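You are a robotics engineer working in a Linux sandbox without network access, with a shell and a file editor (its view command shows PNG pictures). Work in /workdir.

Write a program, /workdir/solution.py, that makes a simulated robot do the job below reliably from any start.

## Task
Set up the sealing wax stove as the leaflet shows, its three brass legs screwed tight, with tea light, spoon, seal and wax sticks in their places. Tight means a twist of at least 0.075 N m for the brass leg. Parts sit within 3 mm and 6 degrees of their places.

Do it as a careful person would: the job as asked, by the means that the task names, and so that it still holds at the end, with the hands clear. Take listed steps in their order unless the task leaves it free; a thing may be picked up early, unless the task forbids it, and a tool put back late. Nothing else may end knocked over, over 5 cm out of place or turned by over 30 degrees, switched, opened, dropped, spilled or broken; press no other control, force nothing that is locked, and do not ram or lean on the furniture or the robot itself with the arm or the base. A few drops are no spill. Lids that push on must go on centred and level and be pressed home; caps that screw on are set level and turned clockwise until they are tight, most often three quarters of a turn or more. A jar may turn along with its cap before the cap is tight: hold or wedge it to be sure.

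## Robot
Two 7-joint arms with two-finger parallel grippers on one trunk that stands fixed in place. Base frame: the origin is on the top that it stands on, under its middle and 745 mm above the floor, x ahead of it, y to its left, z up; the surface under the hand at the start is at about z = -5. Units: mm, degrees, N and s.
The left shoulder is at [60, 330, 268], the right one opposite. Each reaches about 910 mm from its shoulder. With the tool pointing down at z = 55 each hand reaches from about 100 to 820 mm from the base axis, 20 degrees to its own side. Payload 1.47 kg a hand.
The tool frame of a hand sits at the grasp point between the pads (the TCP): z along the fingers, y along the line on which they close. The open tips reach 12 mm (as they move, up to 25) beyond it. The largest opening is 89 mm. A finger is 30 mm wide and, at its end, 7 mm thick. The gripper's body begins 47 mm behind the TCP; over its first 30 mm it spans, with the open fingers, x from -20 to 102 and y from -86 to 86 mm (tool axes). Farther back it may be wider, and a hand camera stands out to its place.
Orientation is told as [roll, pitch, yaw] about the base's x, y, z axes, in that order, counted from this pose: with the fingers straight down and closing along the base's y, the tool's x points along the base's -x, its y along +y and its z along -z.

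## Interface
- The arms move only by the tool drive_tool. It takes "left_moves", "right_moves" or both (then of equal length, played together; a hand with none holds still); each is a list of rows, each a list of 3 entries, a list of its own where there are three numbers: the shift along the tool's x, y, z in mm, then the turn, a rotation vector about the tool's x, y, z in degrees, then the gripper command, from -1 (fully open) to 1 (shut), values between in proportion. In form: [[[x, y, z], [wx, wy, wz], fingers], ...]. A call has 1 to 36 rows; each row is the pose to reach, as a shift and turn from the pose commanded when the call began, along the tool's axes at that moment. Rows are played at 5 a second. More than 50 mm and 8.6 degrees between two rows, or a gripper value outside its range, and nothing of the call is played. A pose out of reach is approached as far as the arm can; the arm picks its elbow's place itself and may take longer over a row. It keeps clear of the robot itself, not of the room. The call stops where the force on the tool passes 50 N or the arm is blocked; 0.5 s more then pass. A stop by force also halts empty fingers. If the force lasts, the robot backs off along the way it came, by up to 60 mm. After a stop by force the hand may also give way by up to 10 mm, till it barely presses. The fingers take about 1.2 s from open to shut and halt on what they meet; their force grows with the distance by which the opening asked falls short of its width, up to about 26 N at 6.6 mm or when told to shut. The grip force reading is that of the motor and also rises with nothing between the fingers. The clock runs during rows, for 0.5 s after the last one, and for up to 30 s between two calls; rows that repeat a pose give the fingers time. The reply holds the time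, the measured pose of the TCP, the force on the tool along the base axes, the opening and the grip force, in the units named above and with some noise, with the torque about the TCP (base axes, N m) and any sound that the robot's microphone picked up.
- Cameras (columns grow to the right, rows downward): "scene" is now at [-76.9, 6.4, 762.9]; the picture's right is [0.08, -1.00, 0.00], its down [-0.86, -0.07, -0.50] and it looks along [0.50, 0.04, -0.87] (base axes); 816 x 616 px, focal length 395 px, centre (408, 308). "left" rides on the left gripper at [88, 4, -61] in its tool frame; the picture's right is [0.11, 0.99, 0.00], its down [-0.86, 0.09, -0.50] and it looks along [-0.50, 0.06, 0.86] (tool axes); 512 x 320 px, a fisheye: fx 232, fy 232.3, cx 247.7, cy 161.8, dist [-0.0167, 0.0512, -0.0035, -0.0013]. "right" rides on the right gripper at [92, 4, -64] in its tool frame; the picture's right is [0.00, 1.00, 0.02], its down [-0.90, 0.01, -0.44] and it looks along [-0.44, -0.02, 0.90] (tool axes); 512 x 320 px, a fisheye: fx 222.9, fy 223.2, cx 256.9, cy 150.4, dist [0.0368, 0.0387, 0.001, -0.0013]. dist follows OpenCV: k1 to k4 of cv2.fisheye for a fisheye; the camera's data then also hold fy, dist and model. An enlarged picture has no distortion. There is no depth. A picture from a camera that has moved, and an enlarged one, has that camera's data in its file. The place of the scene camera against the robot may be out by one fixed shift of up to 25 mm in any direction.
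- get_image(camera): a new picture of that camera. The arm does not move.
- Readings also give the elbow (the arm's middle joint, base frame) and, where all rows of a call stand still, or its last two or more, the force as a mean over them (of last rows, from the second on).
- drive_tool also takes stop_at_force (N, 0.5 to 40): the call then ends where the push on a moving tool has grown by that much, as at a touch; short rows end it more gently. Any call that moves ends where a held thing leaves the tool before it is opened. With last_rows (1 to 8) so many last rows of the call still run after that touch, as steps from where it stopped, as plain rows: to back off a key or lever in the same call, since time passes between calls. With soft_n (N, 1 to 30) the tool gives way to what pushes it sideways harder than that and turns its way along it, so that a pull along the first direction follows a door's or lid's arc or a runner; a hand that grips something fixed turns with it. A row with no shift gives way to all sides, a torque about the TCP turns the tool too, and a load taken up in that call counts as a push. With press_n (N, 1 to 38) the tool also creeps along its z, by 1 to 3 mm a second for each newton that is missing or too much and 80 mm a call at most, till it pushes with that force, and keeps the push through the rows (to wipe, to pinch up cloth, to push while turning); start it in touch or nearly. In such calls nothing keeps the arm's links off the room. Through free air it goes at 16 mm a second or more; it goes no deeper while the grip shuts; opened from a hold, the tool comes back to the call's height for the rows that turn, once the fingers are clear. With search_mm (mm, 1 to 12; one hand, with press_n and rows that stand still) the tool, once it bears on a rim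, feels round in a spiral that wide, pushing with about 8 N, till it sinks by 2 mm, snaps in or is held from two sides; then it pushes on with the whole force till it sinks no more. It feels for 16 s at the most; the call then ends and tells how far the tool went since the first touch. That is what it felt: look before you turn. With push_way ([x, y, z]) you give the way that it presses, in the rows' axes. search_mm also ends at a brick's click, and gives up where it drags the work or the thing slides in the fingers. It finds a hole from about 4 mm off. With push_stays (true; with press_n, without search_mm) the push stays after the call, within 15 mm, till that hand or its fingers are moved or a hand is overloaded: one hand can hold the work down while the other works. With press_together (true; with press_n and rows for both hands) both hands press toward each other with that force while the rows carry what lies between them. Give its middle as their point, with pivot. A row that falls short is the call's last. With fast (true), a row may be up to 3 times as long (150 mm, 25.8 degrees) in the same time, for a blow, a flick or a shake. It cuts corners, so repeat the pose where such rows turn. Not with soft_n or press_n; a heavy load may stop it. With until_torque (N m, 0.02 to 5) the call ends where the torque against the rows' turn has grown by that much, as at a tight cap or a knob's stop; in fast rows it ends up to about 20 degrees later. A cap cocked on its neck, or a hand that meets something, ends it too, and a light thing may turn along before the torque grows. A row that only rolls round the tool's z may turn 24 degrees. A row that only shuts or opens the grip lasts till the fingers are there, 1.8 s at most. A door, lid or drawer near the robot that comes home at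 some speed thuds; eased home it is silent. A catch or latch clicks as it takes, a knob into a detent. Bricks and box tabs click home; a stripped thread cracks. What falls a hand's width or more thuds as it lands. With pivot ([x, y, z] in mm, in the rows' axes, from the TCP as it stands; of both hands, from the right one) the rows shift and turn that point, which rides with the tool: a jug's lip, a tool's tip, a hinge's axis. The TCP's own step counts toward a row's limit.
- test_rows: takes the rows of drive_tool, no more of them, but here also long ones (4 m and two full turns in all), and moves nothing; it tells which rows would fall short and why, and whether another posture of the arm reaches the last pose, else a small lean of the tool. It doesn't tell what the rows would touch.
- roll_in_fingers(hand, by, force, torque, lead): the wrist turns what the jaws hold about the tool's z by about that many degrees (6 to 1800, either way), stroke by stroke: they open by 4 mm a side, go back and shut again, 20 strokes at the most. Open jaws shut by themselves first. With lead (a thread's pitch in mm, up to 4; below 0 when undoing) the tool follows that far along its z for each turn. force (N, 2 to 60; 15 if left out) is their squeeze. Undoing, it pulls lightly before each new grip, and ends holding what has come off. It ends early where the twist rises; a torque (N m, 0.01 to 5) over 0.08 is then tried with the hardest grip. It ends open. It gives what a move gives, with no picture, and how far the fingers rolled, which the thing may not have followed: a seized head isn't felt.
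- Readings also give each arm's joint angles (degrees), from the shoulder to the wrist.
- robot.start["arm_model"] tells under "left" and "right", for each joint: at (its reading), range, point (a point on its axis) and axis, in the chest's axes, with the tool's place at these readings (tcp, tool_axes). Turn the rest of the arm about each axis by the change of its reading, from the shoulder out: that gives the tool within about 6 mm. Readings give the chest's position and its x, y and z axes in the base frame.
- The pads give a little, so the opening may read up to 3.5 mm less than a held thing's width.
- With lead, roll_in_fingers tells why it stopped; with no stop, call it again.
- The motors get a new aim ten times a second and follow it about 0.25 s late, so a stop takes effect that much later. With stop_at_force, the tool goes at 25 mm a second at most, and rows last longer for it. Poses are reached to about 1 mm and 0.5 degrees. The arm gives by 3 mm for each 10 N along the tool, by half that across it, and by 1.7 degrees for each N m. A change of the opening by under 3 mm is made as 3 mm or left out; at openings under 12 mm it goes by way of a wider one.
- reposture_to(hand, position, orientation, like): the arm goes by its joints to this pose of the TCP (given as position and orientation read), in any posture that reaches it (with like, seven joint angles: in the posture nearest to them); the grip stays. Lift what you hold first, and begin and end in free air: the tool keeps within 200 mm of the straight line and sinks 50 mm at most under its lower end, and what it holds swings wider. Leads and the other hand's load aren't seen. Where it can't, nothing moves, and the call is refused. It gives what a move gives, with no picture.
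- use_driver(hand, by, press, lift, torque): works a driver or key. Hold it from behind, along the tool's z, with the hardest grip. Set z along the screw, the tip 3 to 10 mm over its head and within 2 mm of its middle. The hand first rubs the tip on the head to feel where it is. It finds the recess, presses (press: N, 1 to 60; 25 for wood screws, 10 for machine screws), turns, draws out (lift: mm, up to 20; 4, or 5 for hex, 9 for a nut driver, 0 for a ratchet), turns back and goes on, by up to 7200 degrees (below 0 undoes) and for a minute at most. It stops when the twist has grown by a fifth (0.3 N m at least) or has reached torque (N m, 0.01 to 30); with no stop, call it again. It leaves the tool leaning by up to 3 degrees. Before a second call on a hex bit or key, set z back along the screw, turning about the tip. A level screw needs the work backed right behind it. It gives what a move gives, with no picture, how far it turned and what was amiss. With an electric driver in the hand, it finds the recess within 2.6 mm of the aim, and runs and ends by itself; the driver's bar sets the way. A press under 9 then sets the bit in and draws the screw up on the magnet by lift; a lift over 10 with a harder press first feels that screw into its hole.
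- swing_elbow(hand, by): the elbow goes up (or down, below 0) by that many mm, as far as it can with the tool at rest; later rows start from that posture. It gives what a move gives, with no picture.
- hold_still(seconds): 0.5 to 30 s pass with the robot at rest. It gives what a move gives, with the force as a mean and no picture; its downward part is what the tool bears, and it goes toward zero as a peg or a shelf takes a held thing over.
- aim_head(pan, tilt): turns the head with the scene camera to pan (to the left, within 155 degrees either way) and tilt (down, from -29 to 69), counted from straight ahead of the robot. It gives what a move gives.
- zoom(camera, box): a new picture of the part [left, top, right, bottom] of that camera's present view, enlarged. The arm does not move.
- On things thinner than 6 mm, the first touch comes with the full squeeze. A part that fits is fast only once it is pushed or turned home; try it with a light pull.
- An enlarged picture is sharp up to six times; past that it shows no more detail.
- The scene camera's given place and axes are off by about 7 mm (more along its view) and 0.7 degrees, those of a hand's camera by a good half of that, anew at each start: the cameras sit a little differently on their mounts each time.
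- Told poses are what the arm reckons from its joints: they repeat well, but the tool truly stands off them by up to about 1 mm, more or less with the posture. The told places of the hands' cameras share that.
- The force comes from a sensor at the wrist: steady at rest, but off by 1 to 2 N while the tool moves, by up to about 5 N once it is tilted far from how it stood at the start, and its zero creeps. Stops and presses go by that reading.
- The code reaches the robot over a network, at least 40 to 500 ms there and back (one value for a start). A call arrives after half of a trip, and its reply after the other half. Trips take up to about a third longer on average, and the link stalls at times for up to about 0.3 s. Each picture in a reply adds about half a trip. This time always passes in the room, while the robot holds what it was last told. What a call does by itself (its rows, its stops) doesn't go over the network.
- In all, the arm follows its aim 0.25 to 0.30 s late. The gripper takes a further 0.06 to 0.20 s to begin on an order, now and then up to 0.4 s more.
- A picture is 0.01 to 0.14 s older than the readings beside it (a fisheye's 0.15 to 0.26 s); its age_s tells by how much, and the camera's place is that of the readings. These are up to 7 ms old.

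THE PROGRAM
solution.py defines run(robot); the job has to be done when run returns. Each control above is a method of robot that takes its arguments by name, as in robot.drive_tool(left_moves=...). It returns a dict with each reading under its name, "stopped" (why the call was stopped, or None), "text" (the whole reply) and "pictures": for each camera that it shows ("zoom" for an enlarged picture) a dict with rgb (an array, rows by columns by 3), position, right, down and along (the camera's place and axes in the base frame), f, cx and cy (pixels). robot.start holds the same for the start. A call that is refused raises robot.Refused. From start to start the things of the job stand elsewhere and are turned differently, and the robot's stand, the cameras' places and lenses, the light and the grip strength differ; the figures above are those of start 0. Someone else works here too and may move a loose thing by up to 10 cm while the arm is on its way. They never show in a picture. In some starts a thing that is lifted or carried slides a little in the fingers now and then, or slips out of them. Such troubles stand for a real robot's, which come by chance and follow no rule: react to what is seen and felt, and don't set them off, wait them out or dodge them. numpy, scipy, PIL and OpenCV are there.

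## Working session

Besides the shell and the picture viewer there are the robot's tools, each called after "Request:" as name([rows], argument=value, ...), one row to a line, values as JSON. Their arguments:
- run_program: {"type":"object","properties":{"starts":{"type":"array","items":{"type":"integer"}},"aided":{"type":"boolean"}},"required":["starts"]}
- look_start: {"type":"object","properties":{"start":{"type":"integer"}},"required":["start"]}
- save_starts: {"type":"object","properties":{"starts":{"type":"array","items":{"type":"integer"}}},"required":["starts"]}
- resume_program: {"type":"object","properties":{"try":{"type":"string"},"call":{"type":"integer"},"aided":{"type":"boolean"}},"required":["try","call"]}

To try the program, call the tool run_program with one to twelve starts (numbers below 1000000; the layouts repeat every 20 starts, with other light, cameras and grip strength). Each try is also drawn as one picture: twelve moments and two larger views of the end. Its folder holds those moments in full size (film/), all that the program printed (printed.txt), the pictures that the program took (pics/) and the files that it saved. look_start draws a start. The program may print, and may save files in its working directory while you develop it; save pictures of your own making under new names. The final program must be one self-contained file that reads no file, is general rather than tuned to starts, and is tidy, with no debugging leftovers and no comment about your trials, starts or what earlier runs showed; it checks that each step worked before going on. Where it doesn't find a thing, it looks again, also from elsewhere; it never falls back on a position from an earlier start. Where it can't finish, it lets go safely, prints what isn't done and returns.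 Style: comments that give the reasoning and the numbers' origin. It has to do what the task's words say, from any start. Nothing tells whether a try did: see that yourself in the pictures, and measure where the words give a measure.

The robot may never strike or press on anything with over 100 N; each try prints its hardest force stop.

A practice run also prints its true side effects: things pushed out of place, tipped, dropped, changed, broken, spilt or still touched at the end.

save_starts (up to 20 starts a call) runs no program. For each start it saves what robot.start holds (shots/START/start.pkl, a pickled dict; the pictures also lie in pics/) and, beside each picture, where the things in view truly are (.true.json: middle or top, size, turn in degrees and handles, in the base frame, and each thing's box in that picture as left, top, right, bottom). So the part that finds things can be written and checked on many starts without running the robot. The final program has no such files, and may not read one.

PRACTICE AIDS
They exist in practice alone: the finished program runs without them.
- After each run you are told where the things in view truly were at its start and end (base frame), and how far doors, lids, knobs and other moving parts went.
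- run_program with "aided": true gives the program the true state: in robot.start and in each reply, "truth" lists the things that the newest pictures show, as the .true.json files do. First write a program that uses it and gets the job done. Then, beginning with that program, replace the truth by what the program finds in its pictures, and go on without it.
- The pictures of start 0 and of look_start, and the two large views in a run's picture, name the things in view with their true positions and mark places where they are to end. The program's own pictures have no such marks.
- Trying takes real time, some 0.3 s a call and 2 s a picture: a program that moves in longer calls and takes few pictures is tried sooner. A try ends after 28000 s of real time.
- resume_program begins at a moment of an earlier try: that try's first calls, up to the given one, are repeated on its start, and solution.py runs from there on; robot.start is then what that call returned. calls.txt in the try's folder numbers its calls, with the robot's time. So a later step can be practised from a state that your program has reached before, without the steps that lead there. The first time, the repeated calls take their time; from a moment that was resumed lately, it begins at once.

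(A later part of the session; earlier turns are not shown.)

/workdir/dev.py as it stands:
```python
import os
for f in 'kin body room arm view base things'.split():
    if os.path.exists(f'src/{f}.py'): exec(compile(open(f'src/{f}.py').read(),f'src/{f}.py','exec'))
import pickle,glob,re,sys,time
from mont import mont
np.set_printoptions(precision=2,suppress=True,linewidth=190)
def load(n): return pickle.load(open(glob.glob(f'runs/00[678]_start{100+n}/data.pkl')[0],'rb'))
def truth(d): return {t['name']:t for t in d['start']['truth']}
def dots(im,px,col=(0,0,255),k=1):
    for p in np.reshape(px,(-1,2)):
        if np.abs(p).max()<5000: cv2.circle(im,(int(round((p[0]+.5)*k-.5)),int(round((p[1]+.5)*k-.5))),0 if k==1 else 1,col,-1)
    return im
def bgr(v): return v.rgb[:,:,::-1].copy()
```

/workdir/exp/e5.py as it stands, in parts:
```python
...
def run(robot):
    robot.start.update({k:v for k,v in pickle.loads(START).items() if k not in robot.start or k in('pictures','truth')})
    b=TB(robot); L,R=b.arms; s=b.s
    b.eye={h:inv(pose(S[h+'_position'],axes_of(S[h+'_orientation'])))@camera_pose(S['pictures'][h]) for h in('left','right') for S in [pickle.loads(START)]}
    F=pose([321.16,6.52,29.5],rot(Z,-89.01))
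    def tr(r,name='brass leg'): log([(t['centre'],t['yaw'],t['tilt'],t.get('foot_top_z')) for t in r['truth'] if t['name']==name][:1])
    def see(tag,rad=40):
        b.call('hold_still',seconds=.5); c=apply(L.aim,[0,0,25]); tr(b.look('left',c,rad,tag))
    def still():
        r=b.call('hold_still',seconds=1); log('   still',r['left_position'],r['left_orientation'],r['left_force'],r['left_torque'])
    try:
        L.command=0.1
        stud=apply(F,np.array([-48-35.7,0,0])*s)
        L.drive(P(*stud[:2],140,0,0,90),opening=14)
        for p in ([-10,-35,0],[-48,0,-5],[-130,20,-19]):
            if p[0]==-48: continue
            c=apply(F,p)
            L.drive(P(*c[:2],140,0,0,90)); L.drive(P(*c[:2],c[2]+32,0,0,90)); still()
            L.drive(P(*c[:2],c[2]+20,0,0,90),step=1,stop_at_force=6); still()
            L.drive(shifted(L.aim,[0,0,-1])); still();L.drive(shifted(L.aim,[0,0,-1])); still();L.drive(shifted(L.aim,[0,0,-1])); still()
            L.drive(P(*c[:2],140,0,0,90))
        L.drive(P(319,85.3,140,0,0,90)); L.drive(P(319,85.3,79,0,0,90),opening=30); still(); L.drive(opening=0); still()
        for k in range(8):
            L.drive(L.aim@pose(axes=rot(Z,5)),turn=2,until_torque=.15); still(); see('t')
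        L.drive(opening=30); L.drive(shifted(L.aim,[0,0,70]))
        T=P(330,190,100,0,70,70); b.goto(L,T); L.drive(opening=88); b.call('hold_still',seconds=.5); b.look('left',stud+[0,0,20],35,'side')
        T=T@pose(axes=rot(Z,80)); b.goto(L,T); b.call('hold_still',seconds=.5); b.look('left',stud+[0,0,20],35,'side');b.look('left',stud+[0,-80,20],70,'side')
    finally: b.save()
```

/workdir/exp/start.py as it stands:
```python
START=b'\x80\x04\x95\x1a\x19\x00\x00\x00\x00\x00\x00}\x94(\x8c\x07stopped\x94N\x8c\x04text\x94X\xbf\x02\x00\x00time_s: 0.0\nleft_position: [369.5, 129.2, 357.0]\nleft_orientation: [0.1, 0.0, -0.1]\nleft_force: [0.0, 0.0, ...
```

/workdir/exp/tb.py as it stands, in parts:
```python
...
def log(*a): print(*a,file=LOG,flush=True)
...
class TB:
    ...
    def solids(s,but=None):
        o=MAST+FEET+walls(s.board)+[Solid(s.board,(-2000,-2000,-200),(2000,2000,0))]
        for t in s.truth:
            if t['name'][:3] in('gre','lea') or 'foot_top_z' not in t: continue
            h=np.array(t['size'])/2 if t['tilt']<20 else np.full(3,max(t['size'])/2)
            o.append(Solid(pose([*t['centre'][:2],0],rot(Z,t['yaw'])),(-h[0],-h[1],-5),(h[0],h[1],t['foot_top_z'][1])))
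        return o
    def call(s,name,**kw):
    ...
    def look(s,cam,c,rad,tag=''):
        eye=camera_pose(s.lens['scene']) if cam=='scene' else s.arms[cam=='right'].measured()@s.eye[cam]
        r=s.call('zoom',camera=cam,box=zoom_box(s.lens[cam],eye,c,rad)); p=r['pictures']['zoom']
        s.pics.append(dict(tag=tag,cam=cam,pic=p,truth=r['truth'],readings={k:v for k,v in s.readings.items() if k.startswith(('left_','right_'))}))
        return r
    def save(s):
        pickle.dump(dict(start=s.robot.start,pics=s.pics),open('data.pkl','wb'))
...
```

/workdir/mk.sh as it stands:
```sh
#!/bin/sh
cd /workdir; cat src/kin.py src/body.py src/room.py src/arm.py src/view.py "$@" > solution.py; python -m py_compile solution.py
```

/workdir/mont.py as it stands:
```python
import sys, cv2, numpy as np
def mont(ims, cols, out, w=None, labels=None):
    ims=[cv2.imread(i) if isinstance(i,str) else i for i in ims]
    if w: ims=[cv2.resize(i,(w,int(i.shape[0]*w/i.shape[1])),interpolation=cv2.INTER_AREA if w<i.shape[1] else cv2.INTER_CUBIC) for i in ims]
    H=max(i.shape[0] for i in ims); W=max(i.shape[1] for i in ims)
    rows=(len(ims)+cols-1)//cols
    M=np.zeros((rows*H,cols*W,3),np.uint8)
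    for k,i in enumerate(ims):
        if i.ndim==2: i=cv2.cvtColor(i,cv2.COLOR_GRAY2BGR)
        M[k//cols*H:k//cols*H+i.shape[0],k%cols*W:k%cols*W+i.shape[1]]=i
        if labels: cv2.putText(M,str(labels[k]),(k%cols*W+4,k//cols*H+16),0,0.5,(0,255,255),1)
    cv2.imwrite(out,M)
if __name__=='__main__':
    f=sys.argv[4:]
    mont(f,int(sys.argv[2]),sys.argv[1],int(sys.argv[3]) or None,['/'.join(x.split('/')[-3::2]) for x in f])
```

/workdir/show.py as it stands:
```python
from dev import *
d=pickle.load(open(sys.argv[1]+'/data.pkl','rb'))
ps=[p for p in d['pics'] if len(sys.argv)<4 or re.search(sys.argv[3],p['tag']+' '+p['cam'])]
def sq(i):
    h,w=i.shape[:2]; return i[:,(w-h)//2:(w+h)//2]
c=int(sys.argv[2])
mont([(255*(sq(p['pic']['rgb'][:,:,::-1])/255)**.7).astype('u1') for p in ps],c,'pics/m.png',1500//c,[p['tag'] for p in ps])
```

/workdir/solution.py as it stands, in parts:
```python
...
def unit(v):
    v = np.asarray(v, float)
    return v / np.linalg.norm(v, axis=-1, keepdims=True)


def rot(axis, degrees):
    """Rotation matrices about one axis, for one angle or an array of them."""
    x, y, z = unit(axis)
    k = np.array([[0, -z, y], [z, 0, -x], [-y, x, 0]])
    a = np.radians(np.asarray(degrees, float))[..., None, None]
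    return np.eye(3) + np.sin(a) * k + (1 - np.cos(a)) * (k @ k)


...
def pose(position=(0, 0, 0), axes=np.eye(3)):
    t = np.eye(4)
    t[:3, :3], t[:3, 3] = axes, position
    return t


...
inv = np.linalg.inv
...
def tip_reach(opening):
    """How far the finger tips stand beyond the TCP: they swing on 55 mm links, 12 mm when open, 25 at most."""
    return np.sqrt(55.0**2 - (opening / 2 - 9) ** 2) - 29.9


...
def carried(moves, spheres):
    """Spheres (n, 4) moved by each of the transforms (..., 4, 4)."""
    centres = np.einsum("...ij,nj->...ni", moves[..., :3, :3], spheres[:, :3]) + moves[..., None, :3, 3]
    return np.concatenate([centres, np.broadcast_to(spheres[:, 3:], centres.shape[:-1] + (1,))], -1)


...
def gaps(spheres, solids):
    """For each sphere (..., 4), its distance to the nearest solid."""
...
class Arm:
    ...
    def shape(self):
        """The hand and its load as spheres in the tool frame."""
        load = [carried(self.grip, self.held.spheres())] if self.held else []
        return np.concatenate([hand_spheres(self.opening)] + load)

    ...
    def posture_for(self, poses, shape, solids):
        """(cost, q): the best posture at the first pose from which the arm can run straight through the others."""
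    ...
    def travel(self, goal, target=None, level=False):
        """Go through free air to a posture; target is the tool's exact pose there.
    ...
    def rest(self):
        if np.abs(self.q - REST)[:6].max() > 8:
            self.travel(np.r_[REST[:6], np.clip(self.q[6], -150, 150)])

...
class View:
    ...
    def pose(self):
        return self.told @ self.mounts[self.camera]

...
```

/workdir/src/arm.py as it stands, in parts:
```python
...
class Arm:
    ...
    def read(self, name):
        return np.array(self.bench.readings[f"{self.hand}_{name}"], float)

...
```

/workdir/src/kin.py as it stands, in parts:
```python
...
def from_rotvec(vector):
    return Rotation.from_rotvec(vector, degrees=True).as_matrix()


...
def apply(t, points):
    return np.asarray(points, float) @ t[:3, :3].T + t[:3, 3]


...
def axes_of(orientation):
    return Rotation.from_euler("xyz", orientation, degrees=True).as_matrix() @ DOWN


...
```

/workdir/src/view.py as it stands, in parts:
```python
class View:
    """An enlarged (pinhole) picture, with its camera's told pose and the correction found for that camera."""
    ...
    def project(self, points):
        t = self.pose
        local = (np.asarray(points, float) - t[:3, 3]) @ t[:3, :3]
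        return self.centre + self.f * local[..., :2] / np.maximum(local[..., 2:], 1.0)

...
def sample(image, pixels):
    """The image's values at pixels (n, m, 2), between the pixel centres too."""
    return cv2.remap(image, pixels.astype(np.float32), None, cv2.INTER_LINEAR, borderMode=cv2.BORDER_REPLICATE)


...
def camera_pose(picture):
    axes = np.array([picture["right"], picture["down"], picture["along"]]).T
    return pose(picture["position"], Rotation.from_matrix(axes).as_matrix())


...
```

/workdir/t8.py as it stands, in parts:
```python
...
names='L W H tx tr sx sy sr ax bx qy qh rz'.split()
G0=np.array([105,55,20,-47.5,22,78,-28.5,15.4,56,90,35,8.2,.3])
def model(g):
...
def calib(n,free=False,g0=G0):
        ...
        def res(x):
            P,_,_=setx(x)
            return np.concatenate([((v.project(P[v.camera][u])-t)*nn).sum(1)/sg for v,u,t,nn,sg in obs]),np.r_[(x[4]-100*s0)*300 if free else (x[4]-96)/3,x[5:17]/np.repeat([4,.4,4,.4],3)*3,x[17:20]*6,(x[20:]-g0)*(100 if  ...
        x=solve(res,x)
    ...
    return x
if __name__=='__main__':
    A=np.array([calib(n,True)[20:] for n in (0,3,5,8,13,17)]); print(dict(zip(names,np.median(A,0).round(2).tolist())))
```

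```bash
cd /workdir && grep -v '^drive' runs/011_start102/log.txt | cut -c1-200; grep stopped runs/011_start102/log.txt | cut -c1-200; python show.py runs/011_start102 3 side
```

```text
   still [285.6, 16.0, 61.2] [0.0, 0.1, 90.1] [-0.2, -0.1, 0.1] [0.03, -0.02, 0.0]
   still [286.1, 15.4, 56.3] [0.0, 0.1, 90.1] [0.1, -0.2, 0.3] [0.06, 0.03, 0.01]
   still [286.1, 15.4, 56.3] [0.0, 0.0, 90.1] [-0.6, 0.3, 2.9] [0.11, 0.03, 0.01]
   still [286.3, 15.3, 56.3] [0.0, 0.0, 90.0] [-1.1, 1.0, 5.5] [0.17, 0.05, -0.01]
   still [286.8, 15.4, 56.6] [0.0, 0.0, 90.0] [-1.1, 2.5, 7.9] [0.0, 0.1, -0.01]
   still [338.6, 137.4, 43.1] [0.0, 0.1, 90.1] [-0.3, 0.0, 0.1] [0.0, -0.04, 0.01]
   still [338.9, 137.1, 35.6] [0.0, 0.1, 90.1] [0.1, -0.1, 0.4] [0.06, 0.03, 0.0]
   still [339.0, 137.0, 35.6] [0.0, 0.0, 90.1] [-0.7, 0.5, 3.1] [0.09, 0.06, 0.01]
   still [339.1, 137.0, 35.5] [0.0, 0.0, 90.1] [-1.9, 1.1, 5.7] [0.12, 0.09, 0.01]
   still [339.1, 137.0, 35.5] [0.0, 0.0, 90.1] [-3.2, 1.7, 8.8] [0.15, 0.08, 0.01]
   still [318.2, 85.8, 79.1] [0.0, 0.1, 90.1] [-0.1, 0.1, 0.1] [-0.02, -0.02, 0.0]
   still [319.0, 85.7, 79.2] [-0.2, 0.1, 90.1] [2.1, 0.0, 0.4] [0.01, -0.12, -0.01]
   still [319.1, 85.7, 79.2] [-0.1, -0.2, 85.2] [-0.1, -0.1, 0.3] [0.0, -0.04, 0.07]
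[([319.0, 85.0, 57.0], -65.0, 0, [32.0, 82.0])]
   still [319.2, 85.9, 79.2] [0.0, -0.1, 80.1] [-0.2, 0.0, 0.3] [0.02, -0.03, 0.11]
[([319.0, 85.0, 57.0], -68.0, 0, [31.0, 82.0])]
   still [319.2, 85.9, 79.2] [0.0, -0.1, 75.2] [-0.3, -0.3, 0.2] [0.02, -0.03, 0.08]
[([319.0, 85.0, 57.0], -68.0, 0, [31.0, 82.0])]
   still [319.2, 85.8, 79.2] [0.0, -0.1, 70.1] [-0.3, -0.4, 0.4] [0.05, -0.03, 0.07]
[([319.0, 85.0, 57.0], -68.0, 0, [31.0, 82.0])]
   still [319.3, 85.8, 79.2] [0.0, -0.1, 65.2] [-0.1, -0.4, 0.3] [0.06, -0.03, 0.09]
[([319.0, 85.0, 57.0], -68.0, 0, [31.0, 82.0])]
   still [319.3, 85.9, 79.2] [-0.1, -0.1, 60.4] [2.2, -0.2, 0.3] [0.07, -0.09, 0.11]
[([319.0, 85.0, 57.0], -68.0, 0, [31.0, 82.0])]
   still [319.4, 86.0, 79.2] [-0.1, -0.1, 55.1] [0.0, -0.2, 0.1] [0.05, -0.03, 0.06]
[([319.0, 85.0, 57.0], -68.0, 0, [31.0, 82.0])]
   still [319.2, 85.6, 79.2] [-0.2, -0.1, 50.1] [-0.2, -0.5, 0.1] [0.04, 0.01, 0.06]
[([319.0, 85.0, 57.0], -68.0, 0, [31.0, 82.0])]
repos l 314.7 [439.2, 157.9, 313.7] [0.0, 0.0, 111.2] F [-0.6, -0.3, 0.2] [0.04, -0.07, 0.0] w 30.0 0.0 dq 1 
repos l 318.1 [330.0, 190.2, 99.6] [0.2, 69.9, 70.1] F [0.0, -0.7, 0.1] [0.06, -0.06, 0.04] w 30.0 0.1 dq 3 
repos l 346.5 [330.0, 190.2, 100.0] [-69.8, 9.4, -16.6] F [0.3, -0.9, -0.5] [-0.01, -0.02, -0.01] w 88.4 0.1 dq 2 
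drive l 205.8 [286.0, 15.4, 56.3] [0.0, 0.1, 90.1] F [-0.3, -0.3, 0.7] [0.06, 0.0, 0.01] w 14.0 0.0  ["stopped in row 9 (left hand): the force on the tool changed by as much as was asked; the commande
drive l 231.0 [339.0, 137.1, 35.6] [0.0, 0.1, 90.1] F [0.1, -0.1, 0.6] [0.04, 0.04, 0.0] w 14.0 0.1  ["stopped in row 10 (left hand): the force on the tool changed by as much as was asked; the command
```

View /workdir/pics/m.png

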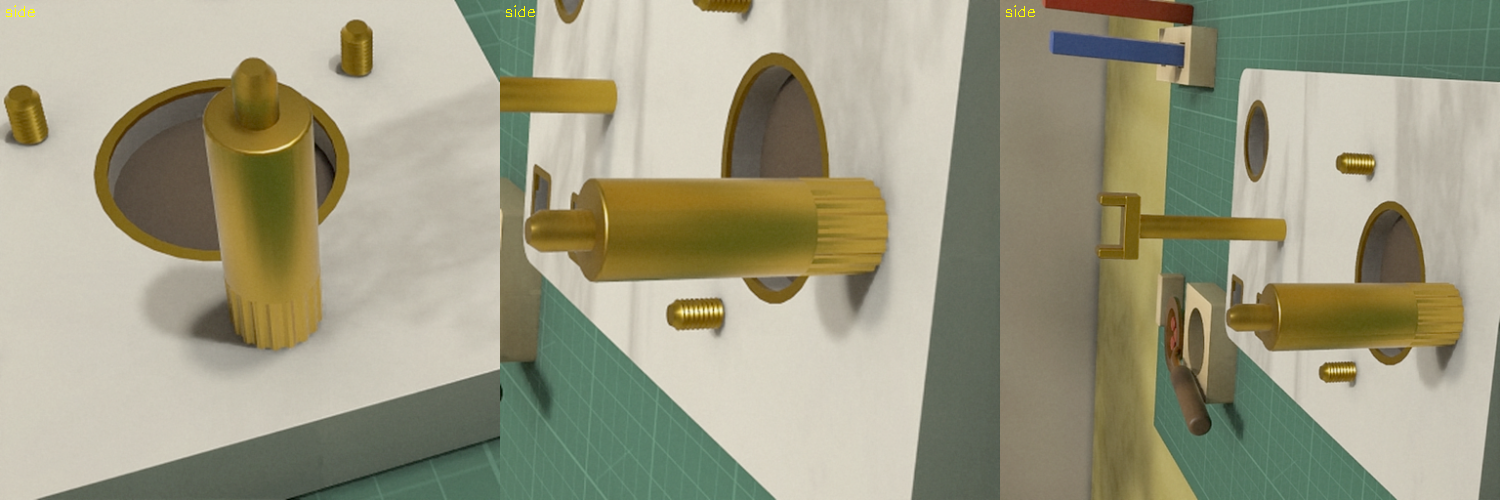

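```bash
cd /workdir
cat > exp/e6.py <<'E'
def frame(p,z,x):
    z=unit(z); x=unit(x-z*(z@x)); return pose(p,np.array([x,np.cross(z,x),z]).T)
def run(robot):
    b=TB(robot); L,R=b.arms; s=b.s
    def side(a,c,rad,az,tag,dist=230,el=16):
        c=np.array(c,float); d=rot(Z,az)@rot(Y,-el)@X; best=[]
        for roll in range(0,360,15):
            T=frame(c+dist*d,-d,Z)@pose(axes=rot(Z,roll))@inv(b.eye[a.hand])
            if gaps(carried(T,a.shape()),b.solids()).min()<8: continue
            r=a.posture_for([T],a.shape(),b.solids())
            if r: best.append((r[0],roll,r[1],T))
        if not best:
            if el<40: side(a,c,rad,az,tag,dist,el+8)
            return
        _,_,q,T=min(best); a.travel(q,T); b.call('hold_still',seconds=.6); b.look(a.hand,c,rad,tag)
    try:
        R.rest(); L.rest()
        for n,rad,azs in (('melting spoon',65,(171,-9,-99,81)),('seal stamp',45,(20,120)),('tea light',25,(-90,160)),('red wax stick',55,(60,-20))):
            for az in azs:
                try: side(R,b.T[n]['centre'],rad,az,n)
                except Trouble as e: log(e)
        for az in (-90,-140,-30):
            try: side(R,[322,-31,62],50,az,'fork')
            except Trouble as e: log(e)
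    finally: b.save()
E
./mk.sh exp/tb.py exp/e6.py
```

```text
(no output)
```

Request:
run_program(starts=[102], aided=true)

```text
start 102: the program ran to its end; ended at 187 s after 72 calls; force stops 0; side effects: none; picture: runs/012_start102/film.png
truly, at the start (base frame, mm): red wax stick middle [247.0, -264.0, 48.0], turned 82.0 degrees; blue wax stick middle [269.0, -224.0, 48.0], turned 175.0 degrees; tea light middle [471.0, -45.0, 18.0], turned -111.0 degrees; wooden stove ring middle [447.0, 300.0, 15.0], turned -146.0 degrees; melting spoon middle [417.0, -174.0, 23.0], turned 81.0 degrees; seal stamp middle [208.0, -286.0, 47.0], turned 57.0 degrees; brass leg middle [273.0, 297.0, 18.0], turned -102.0 degrees; brass leg middle [234.0, 110.0, 18.0], turned 110.0 degrees; brass leg middle [203.0, 141.0, 18.0], turned -166.0 degrees; leaflet middle [610.0, 12.0, 132.0], turned -89.0 degrees; marble stove base middle [321.0, 6.0, 51.0], turned -89.0 degrees; green project board middle [340.0, 7.0, 12.0], turned -89.0 degrees
truly, at the end (base frame, mm): red wax stick middle [247.0, -264.0, 48.0], turned 82.0 degrees; blue wax stick middle [269.0, -224.0, 48.0], turned 175.0 degrees; tea light middle [471.0, -45.0, 18.0], turned -111.0 degrees; wooden stove ring middle [447.0, 300.0, 15.0], turned -146.0 degrees; melting spoon middle [417.0, -174.0, 23.0], turned 81.0 degrees; seal stamp middle [208.0, -286.0, 47.0], turned 57.0 degrees; brass leg middle [273.0, 297.0, 18.0], turned -102.0 degrees; brass leg middle [234.0, 110.0, 18.0], turned 110.0 degrees; brass leg middle [203.0, 141.0, 18.0], turned -166.0 degrees; green project board middle [340.0, 7.0, 12.0], turned -89.0 degrees; marble stove base middle [321.0,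 6.0, 51.0], turned -89.0 degrees; leaflet middle [610.0, 12.0, 132.0], turned -89.0 degrees
```

```bash
cd /workdir && ls -d runs/01*; python show.py $(ls -d runs/*_start102 | tail -1) 4
```

```text
runs/010_start102
runs/011_start102
runs/012_start102
```

View /workdir/pics/m.png

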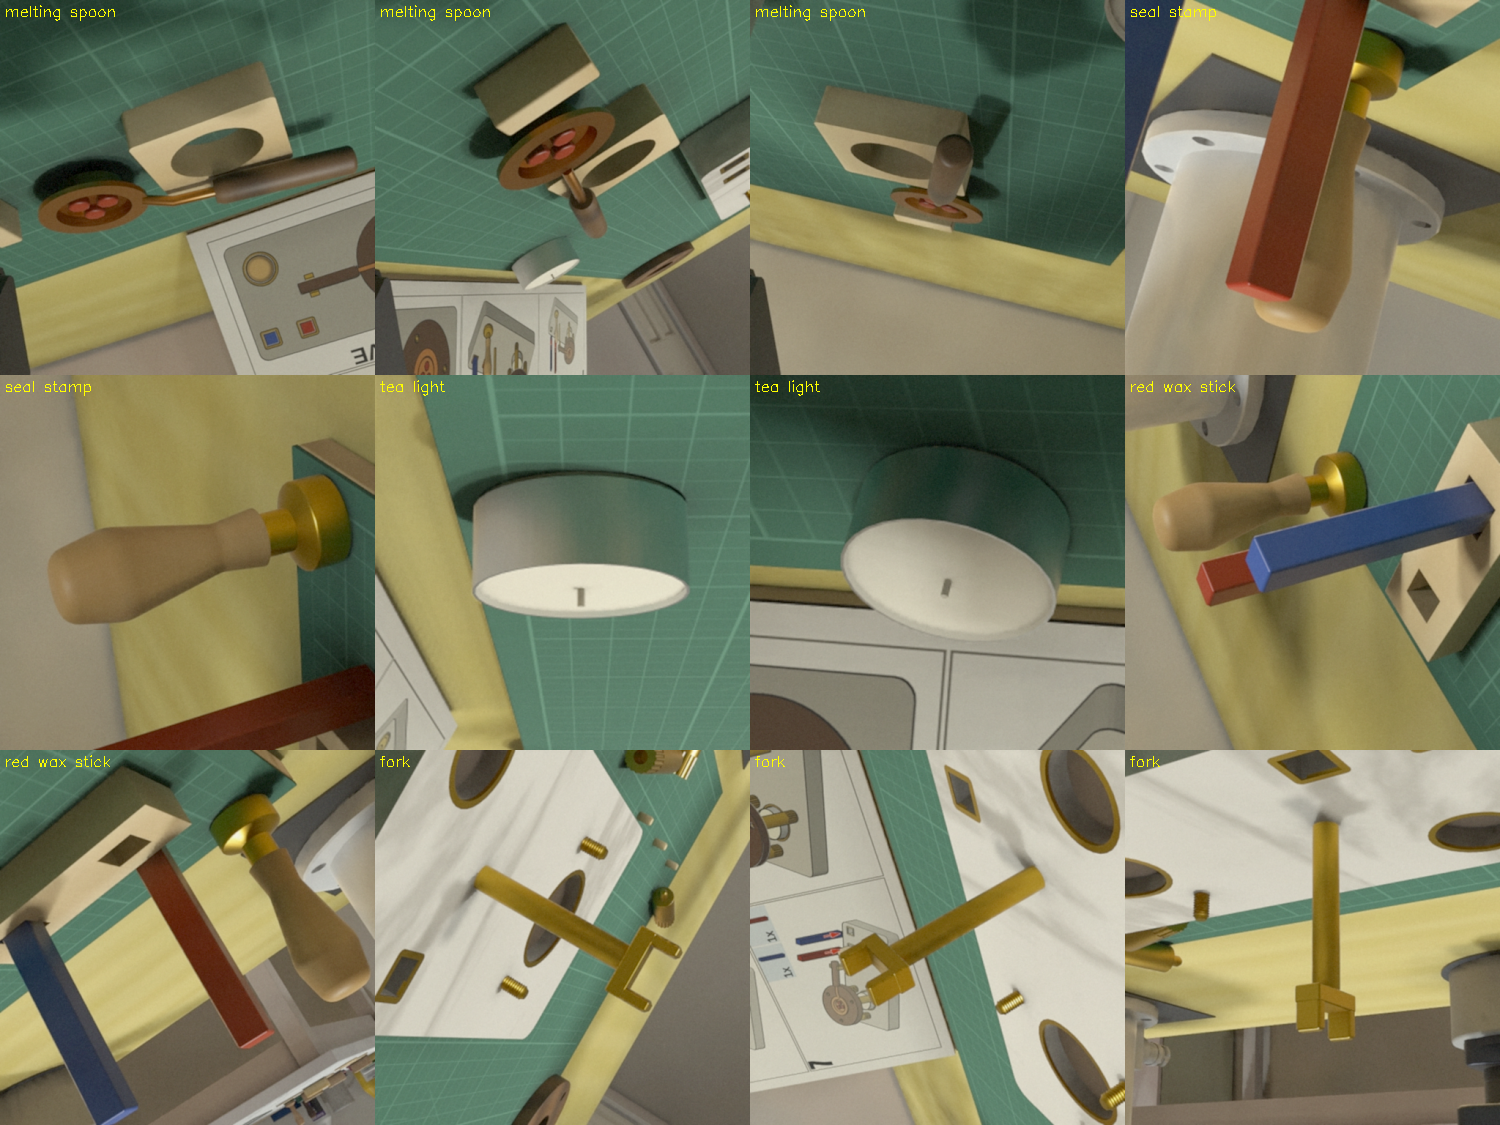

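```bash
cd /workdir && cat > v3.py <<'E'
import t8,re
src=open('t8.py').read().split("if __name__")[0].replace('+20*s0','+22*s0').replace("105,55,20,","105,55,22,").replace("(100 if it<4 else .1)","(100 if it<4 else np.r_[.1,.1,100,[.1]*10])")
exec(src)
A=np.array([calib(n,True)[20:] for n in (0,2,3,5,8,13,17)]); G=np.median(A,0).round(2); print(dict(zip(names,G.tolist())))
for n in range(0,20,2): x=calib(n,g0=G)
print(calib(2,g0=G).round(2).tolist())
E
python v3.py
```

```text
0 21 [ 0.57 -0.17 -2.25  0.19] ds -0.00 [105.39  55.17  22.   -48.25  22.32  78.45 -28.23  15.6   56.31  90.53  36.12   8.4   -0.25] 0.15 6
2 9 [ 0.39  0.44 -2.52  0.01] ds -0.00 [105.1   55.04  22.   -48.03  22.28  78.31 -28.16  15.59  56.27  90.33  36.05   8.43  -0.19] 0.14 6
3 10 [ 0.19  0.88 -3.31  0.21] ds -0.00 [105.34  55.1   22.   -48.19  22.31  78.37 -28.23  15.6   56.27  90.43  36.07   8.42  -0.13] 0.17 6
5 7 [-0.99  0.36  2.4  -0.16] ds -0.00 [105.18  55.05  22.   -48.08  22.29  78.29 -28.13  15.6   56.25  90.34  36.11   8.45  -0.19] 0.13 6
8 6 [-0.04  0.39 -3.57  0.34] ds -0.00 [105.2   55.03  22.   -48.09  22.3   78.31 -28.16  15.6   56.27  90.36  36.06   8.45  -0.16] 0.12 6
13 17 [-0.47  0.26  1.04  0.5 ] ds -0.00 [105.49  55.19  22.   -48.27  22.35  78.44 -28.2   15.61  56.32  90.51  36.14   8.44  -0.1 ] 0.13 6
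17 7 [ 0.07 -0.16 -0.43  0.07] ds -0.00 [104.99  55.    22.   -48.05  22.16  78.21 -28.1   15.49  56.19  90.22  36.03   8.37  -0.44] 0.17 6
{'L': 105.2, 'W': 55.05, 'H': 22.0, 'tx': -48.09, 'tr': 22.3, 'sx': 78.31, 'sy': -28.16, 'sr': 15.6, 'ax': 56.27, 'bx': 90.36, 'qy': 36.07, 'qh': 8.43, 'rz': -0.19}
0 21 [ 0.57 -0.13 -2.22  0.2 ] ds 0.14 [ 1.7 -2.7 -0.7 -0.3 -0.1  0.  -0.5 -2.8 -2.9 -0.  -0.3 -0.3 -0.1 -0.1  0. ] 0.16 6
2 9 [ 0.39  0.42 -2.54  0.01] ds -0.04 [-0.4  0.3  2.4 -0.3  0.1  0.2 -3.4  1.3 -1.2 -0.   0.3  0.  -0.2  0.1  0.1] 0.14 6
4 6 [ 1.38 -0.16 -3.75  0.03] ds 0.09 [ 2.5 -1.3 -2.3 -0.6  0.5  0.3  3.7 -3.2 -0.3 -0.1  0.  -0.1 -0.6 -0.3 -0. ] 0.14 6
6 17 [ 0.02  0.57 -1.43 -0.79] ds -0.43 [-1.3 -3.1  2.9  0.1 -0.2  0.   0.2 -2.4 -7.7  0.   0.2  0.  -0.2 -0.   0.1] 0.10 6
8 6 [-0.04  0.39 -3.51  0.33] ds -0.02 [ 0.5 -0.6 -2.2 -0.2 -0.2  0.1  2.3 -4.  -0.9 -0.3  0.2 -0.1 -0.4  0.1 -0.1] 0.12 6
10 6 [-0.4  -0.1  -4.91  0.27] ds 0.10 [ 0.7 -2.9 -8.   0.2 -0.2 -0.2  5.  -6.8  2.1 -0.4  0.3  0.2  0.2 -0.3 -0.2] 0.13 6
12 11 [-0.74 -0.51 -1.42 -0.01] ds 0.20 [ 3.2  2.3 -0.2  0.   0.1 -0.   1.3  1.   2.4 -0.1 -0.1 -0.  -0.2  0.3 -0.1] 0.17 6
14 14 [ 0.6   0.05 -1.79  0.32] ds -0.17 [-3.  -0.4 -1.8 -0.3 -0.3  0.2  2.3 -7.  -2.5 -0.1  0.2 -0.3  0.1  0.  -0. ] 0.19 6
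16 26 [ 0.52 -0.21  2.47  0.09] ds -0.26 [-2.3 -1.   1.7 -0.1  0.1  0.3 -4.  -0.2 -1.8 -0.3 -0.5 -0.4 -0.2  0.2  0.1] 0.16 6
18 11 [-0.11  0.4   4.18  0.21] ds 0.05 [ 1.6  1.9 -6.6 -0.1 -0.  -0.1 -6.1 -4.8  4.9  0.3 -0.2  0.1  0.2  0.4 -0.2] 0.25 6
2 9 [ 0.39  0.42 -2.54  0.01] ds -0.04 [-0.4  0.3  2.4 -0.3  0.1  0.2 -3.4  1.3 -1.2 -0.   0.3  0.  -0.2  0.1  0.1] 0.14 6
[321.39, 6.42, 29.22, -88.99, 94.35, -0.42, 0.31, 2.38, -0.28, 0.06, 0.23, -3.4, 1.32, -1.22, -0.01, 0.27, 0.04, -0.21, 0.14, 0.06]
```

```bash
cd /workdir && cat > v4.py <<'E'
from dev import *
d=pickle.load(open('runs/012_start102/data.pkl','rb')); T=truth(d); s=.9437
S=d['start']; eye=inv(pose(S['right_position'],axes_of(S['right_orientation'])))@camera_pose(S['pictures']['right'])
M={'right':inv(eye)@pose([0,0,-2.2])@eye@pose([-3.4,1.32,-1.22],from_rotvec([-.01,.27,.04]))}
V=[View(p['pic'],p['cam'],M) for p in d['pics']]
def rect(v,o,u,w,ur,wr,k=8):
    a,b=np.meshgrid(np.arange(ur[0],ur[1],1/k),np.arange(wr[1],wr[0],-1/k))
    im=sample(bgr(v),v.project(np.array(o)+s*(a[...,None]*u+b[...,None]*w))); im=(255*(im/255)**.7).astype('u1')
    for x in range(-200,200,5):
        for y in range(-200,200,5):
            cv2.circle(im,((x-ur[0])*k,(wr[1]-y)*k),1+(x%10==0 and y%10==0),(255,0,255),-1)
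        if x%10==0:
            cv2.putText(im,str(x),((x-ur[0])*k-8,12),0,.4,(255,255,255)); cv2.putText(im,str(x),(0,(wr[1]-x)*k+4),0,.4,(255,255,255))
    return im
def face(v,o,ur,wr,k=8): return rect(v,o,unit(np.cross(Z,v.pose[:3,3]-o)),Z,ur,wr,k)
if __name__=='__main__':
    F=pose([321.5,6.3,31.4],rot(Z,-89))
    a=rect(V[0],[417,-174.5,10.7],rot(Z,81)@X,Z,(-68,68),(-8,34))
    d2=load(2); W=[View(p['pic'],p['cam'],M) for p in d2['pics'] if p['tag']=='melting spoon']
    a2=rect(W[0],[417,-174.5,22],rot(Z,81)@X,rot(Z,81)@Y,(-68,68),(-25,25))
    b=face(V[4],[208,-286.4,10.7],(-20,20),(-8,84))
    c=rect(V[9],apply(F,[40*s,0,0]),F[:3,1],Z,(-20,20),(-8,84))
    e=rect(V[11],apply(F,[40*s,0,0]),F[:3,0],Z,(-12,12),(-8,84))
    cv2.imwrite('pics/m.png',np.hstack([np.vstack([a,a2]),b,c,e]))
E
python v4.py
```

```text
(no output)
```

View /workdir/pics/m.png

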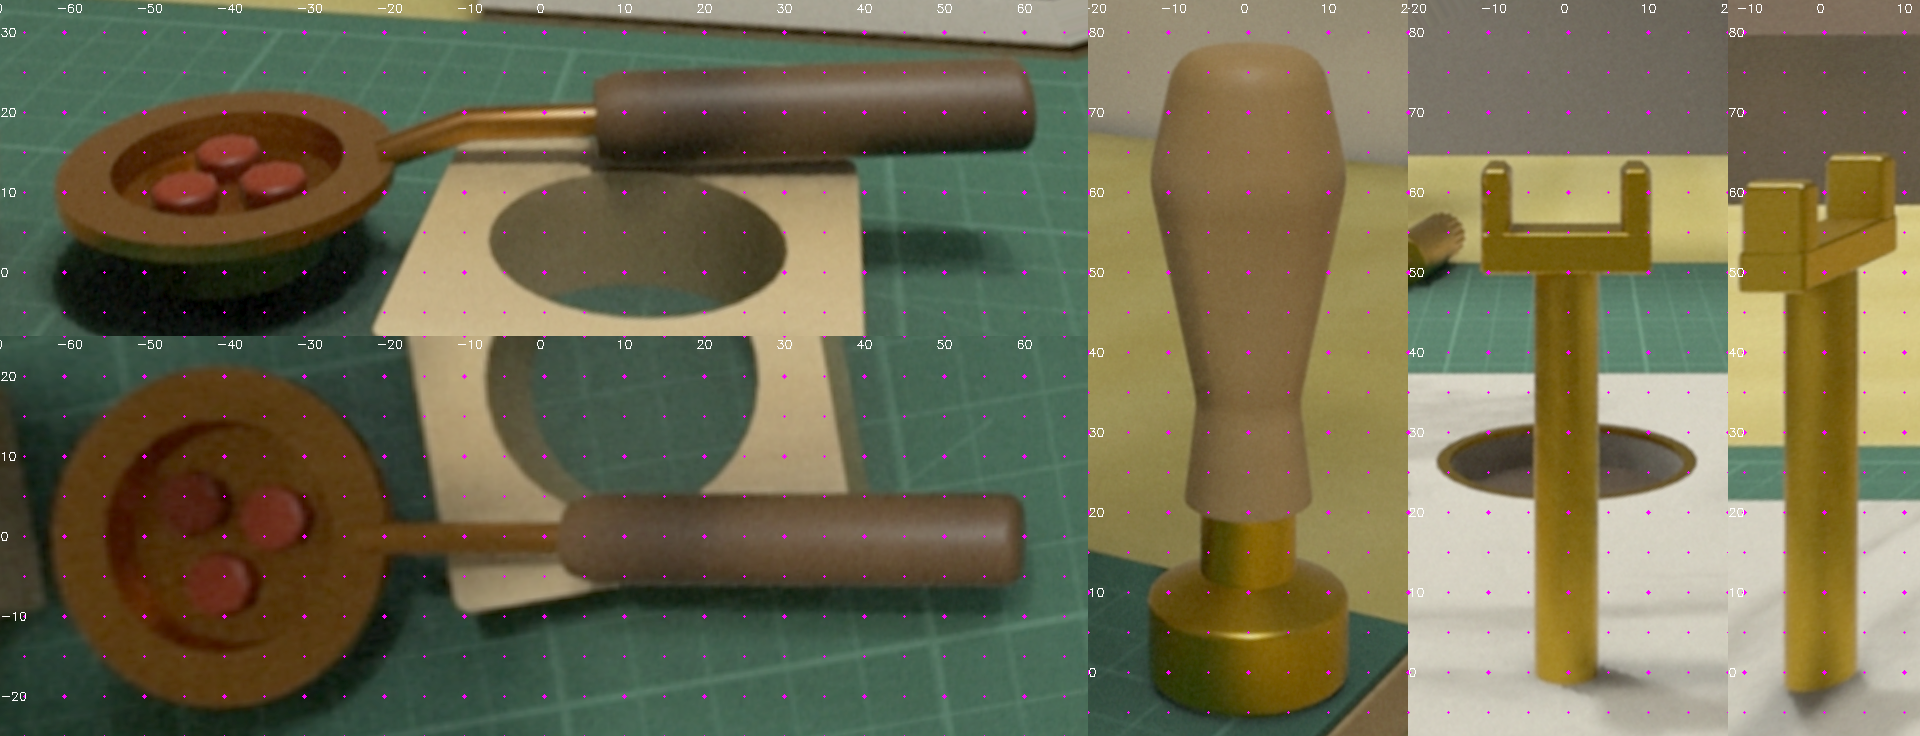

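```bash
cd /workdir
cat > v5.py <<'E'
from dev import *
ims=[];S=[]
for n in range(20):
    d=load(n); T=truth(d); S.append(T['green project board']['size'][0]/660)
    v=View(d['pics'][0]['pic'],'scene',{'scene':np.eye(4)}); l=T['leaflet']
    F=pose(l['centre'],rot(Z,l['yaw']))@pose([0,-20,0],rot(X,-30))
    a,b=np.meshgrid(np.arange(-220,220,1.15),np.arange(130,-170,-1.15))
    im=sample(bgr(v),v.project(apply(F,np.stack([a,0*a,b],-1)))); ims.append(np.clip(im*(200/np.percentile(im,85)),0,255).astype('u1'))
print(np.round(S,3)); mont(ims,5,'pics/m.png')
E
python v5.py
```

```text
[0.99 0.93 0.94 0.94 0.93 0.92 0.98 0.95 0.94 0.98 0.95 0.96 0.97 1.   0.97 0.96 0.97 0.93 0.96 0.92]
```

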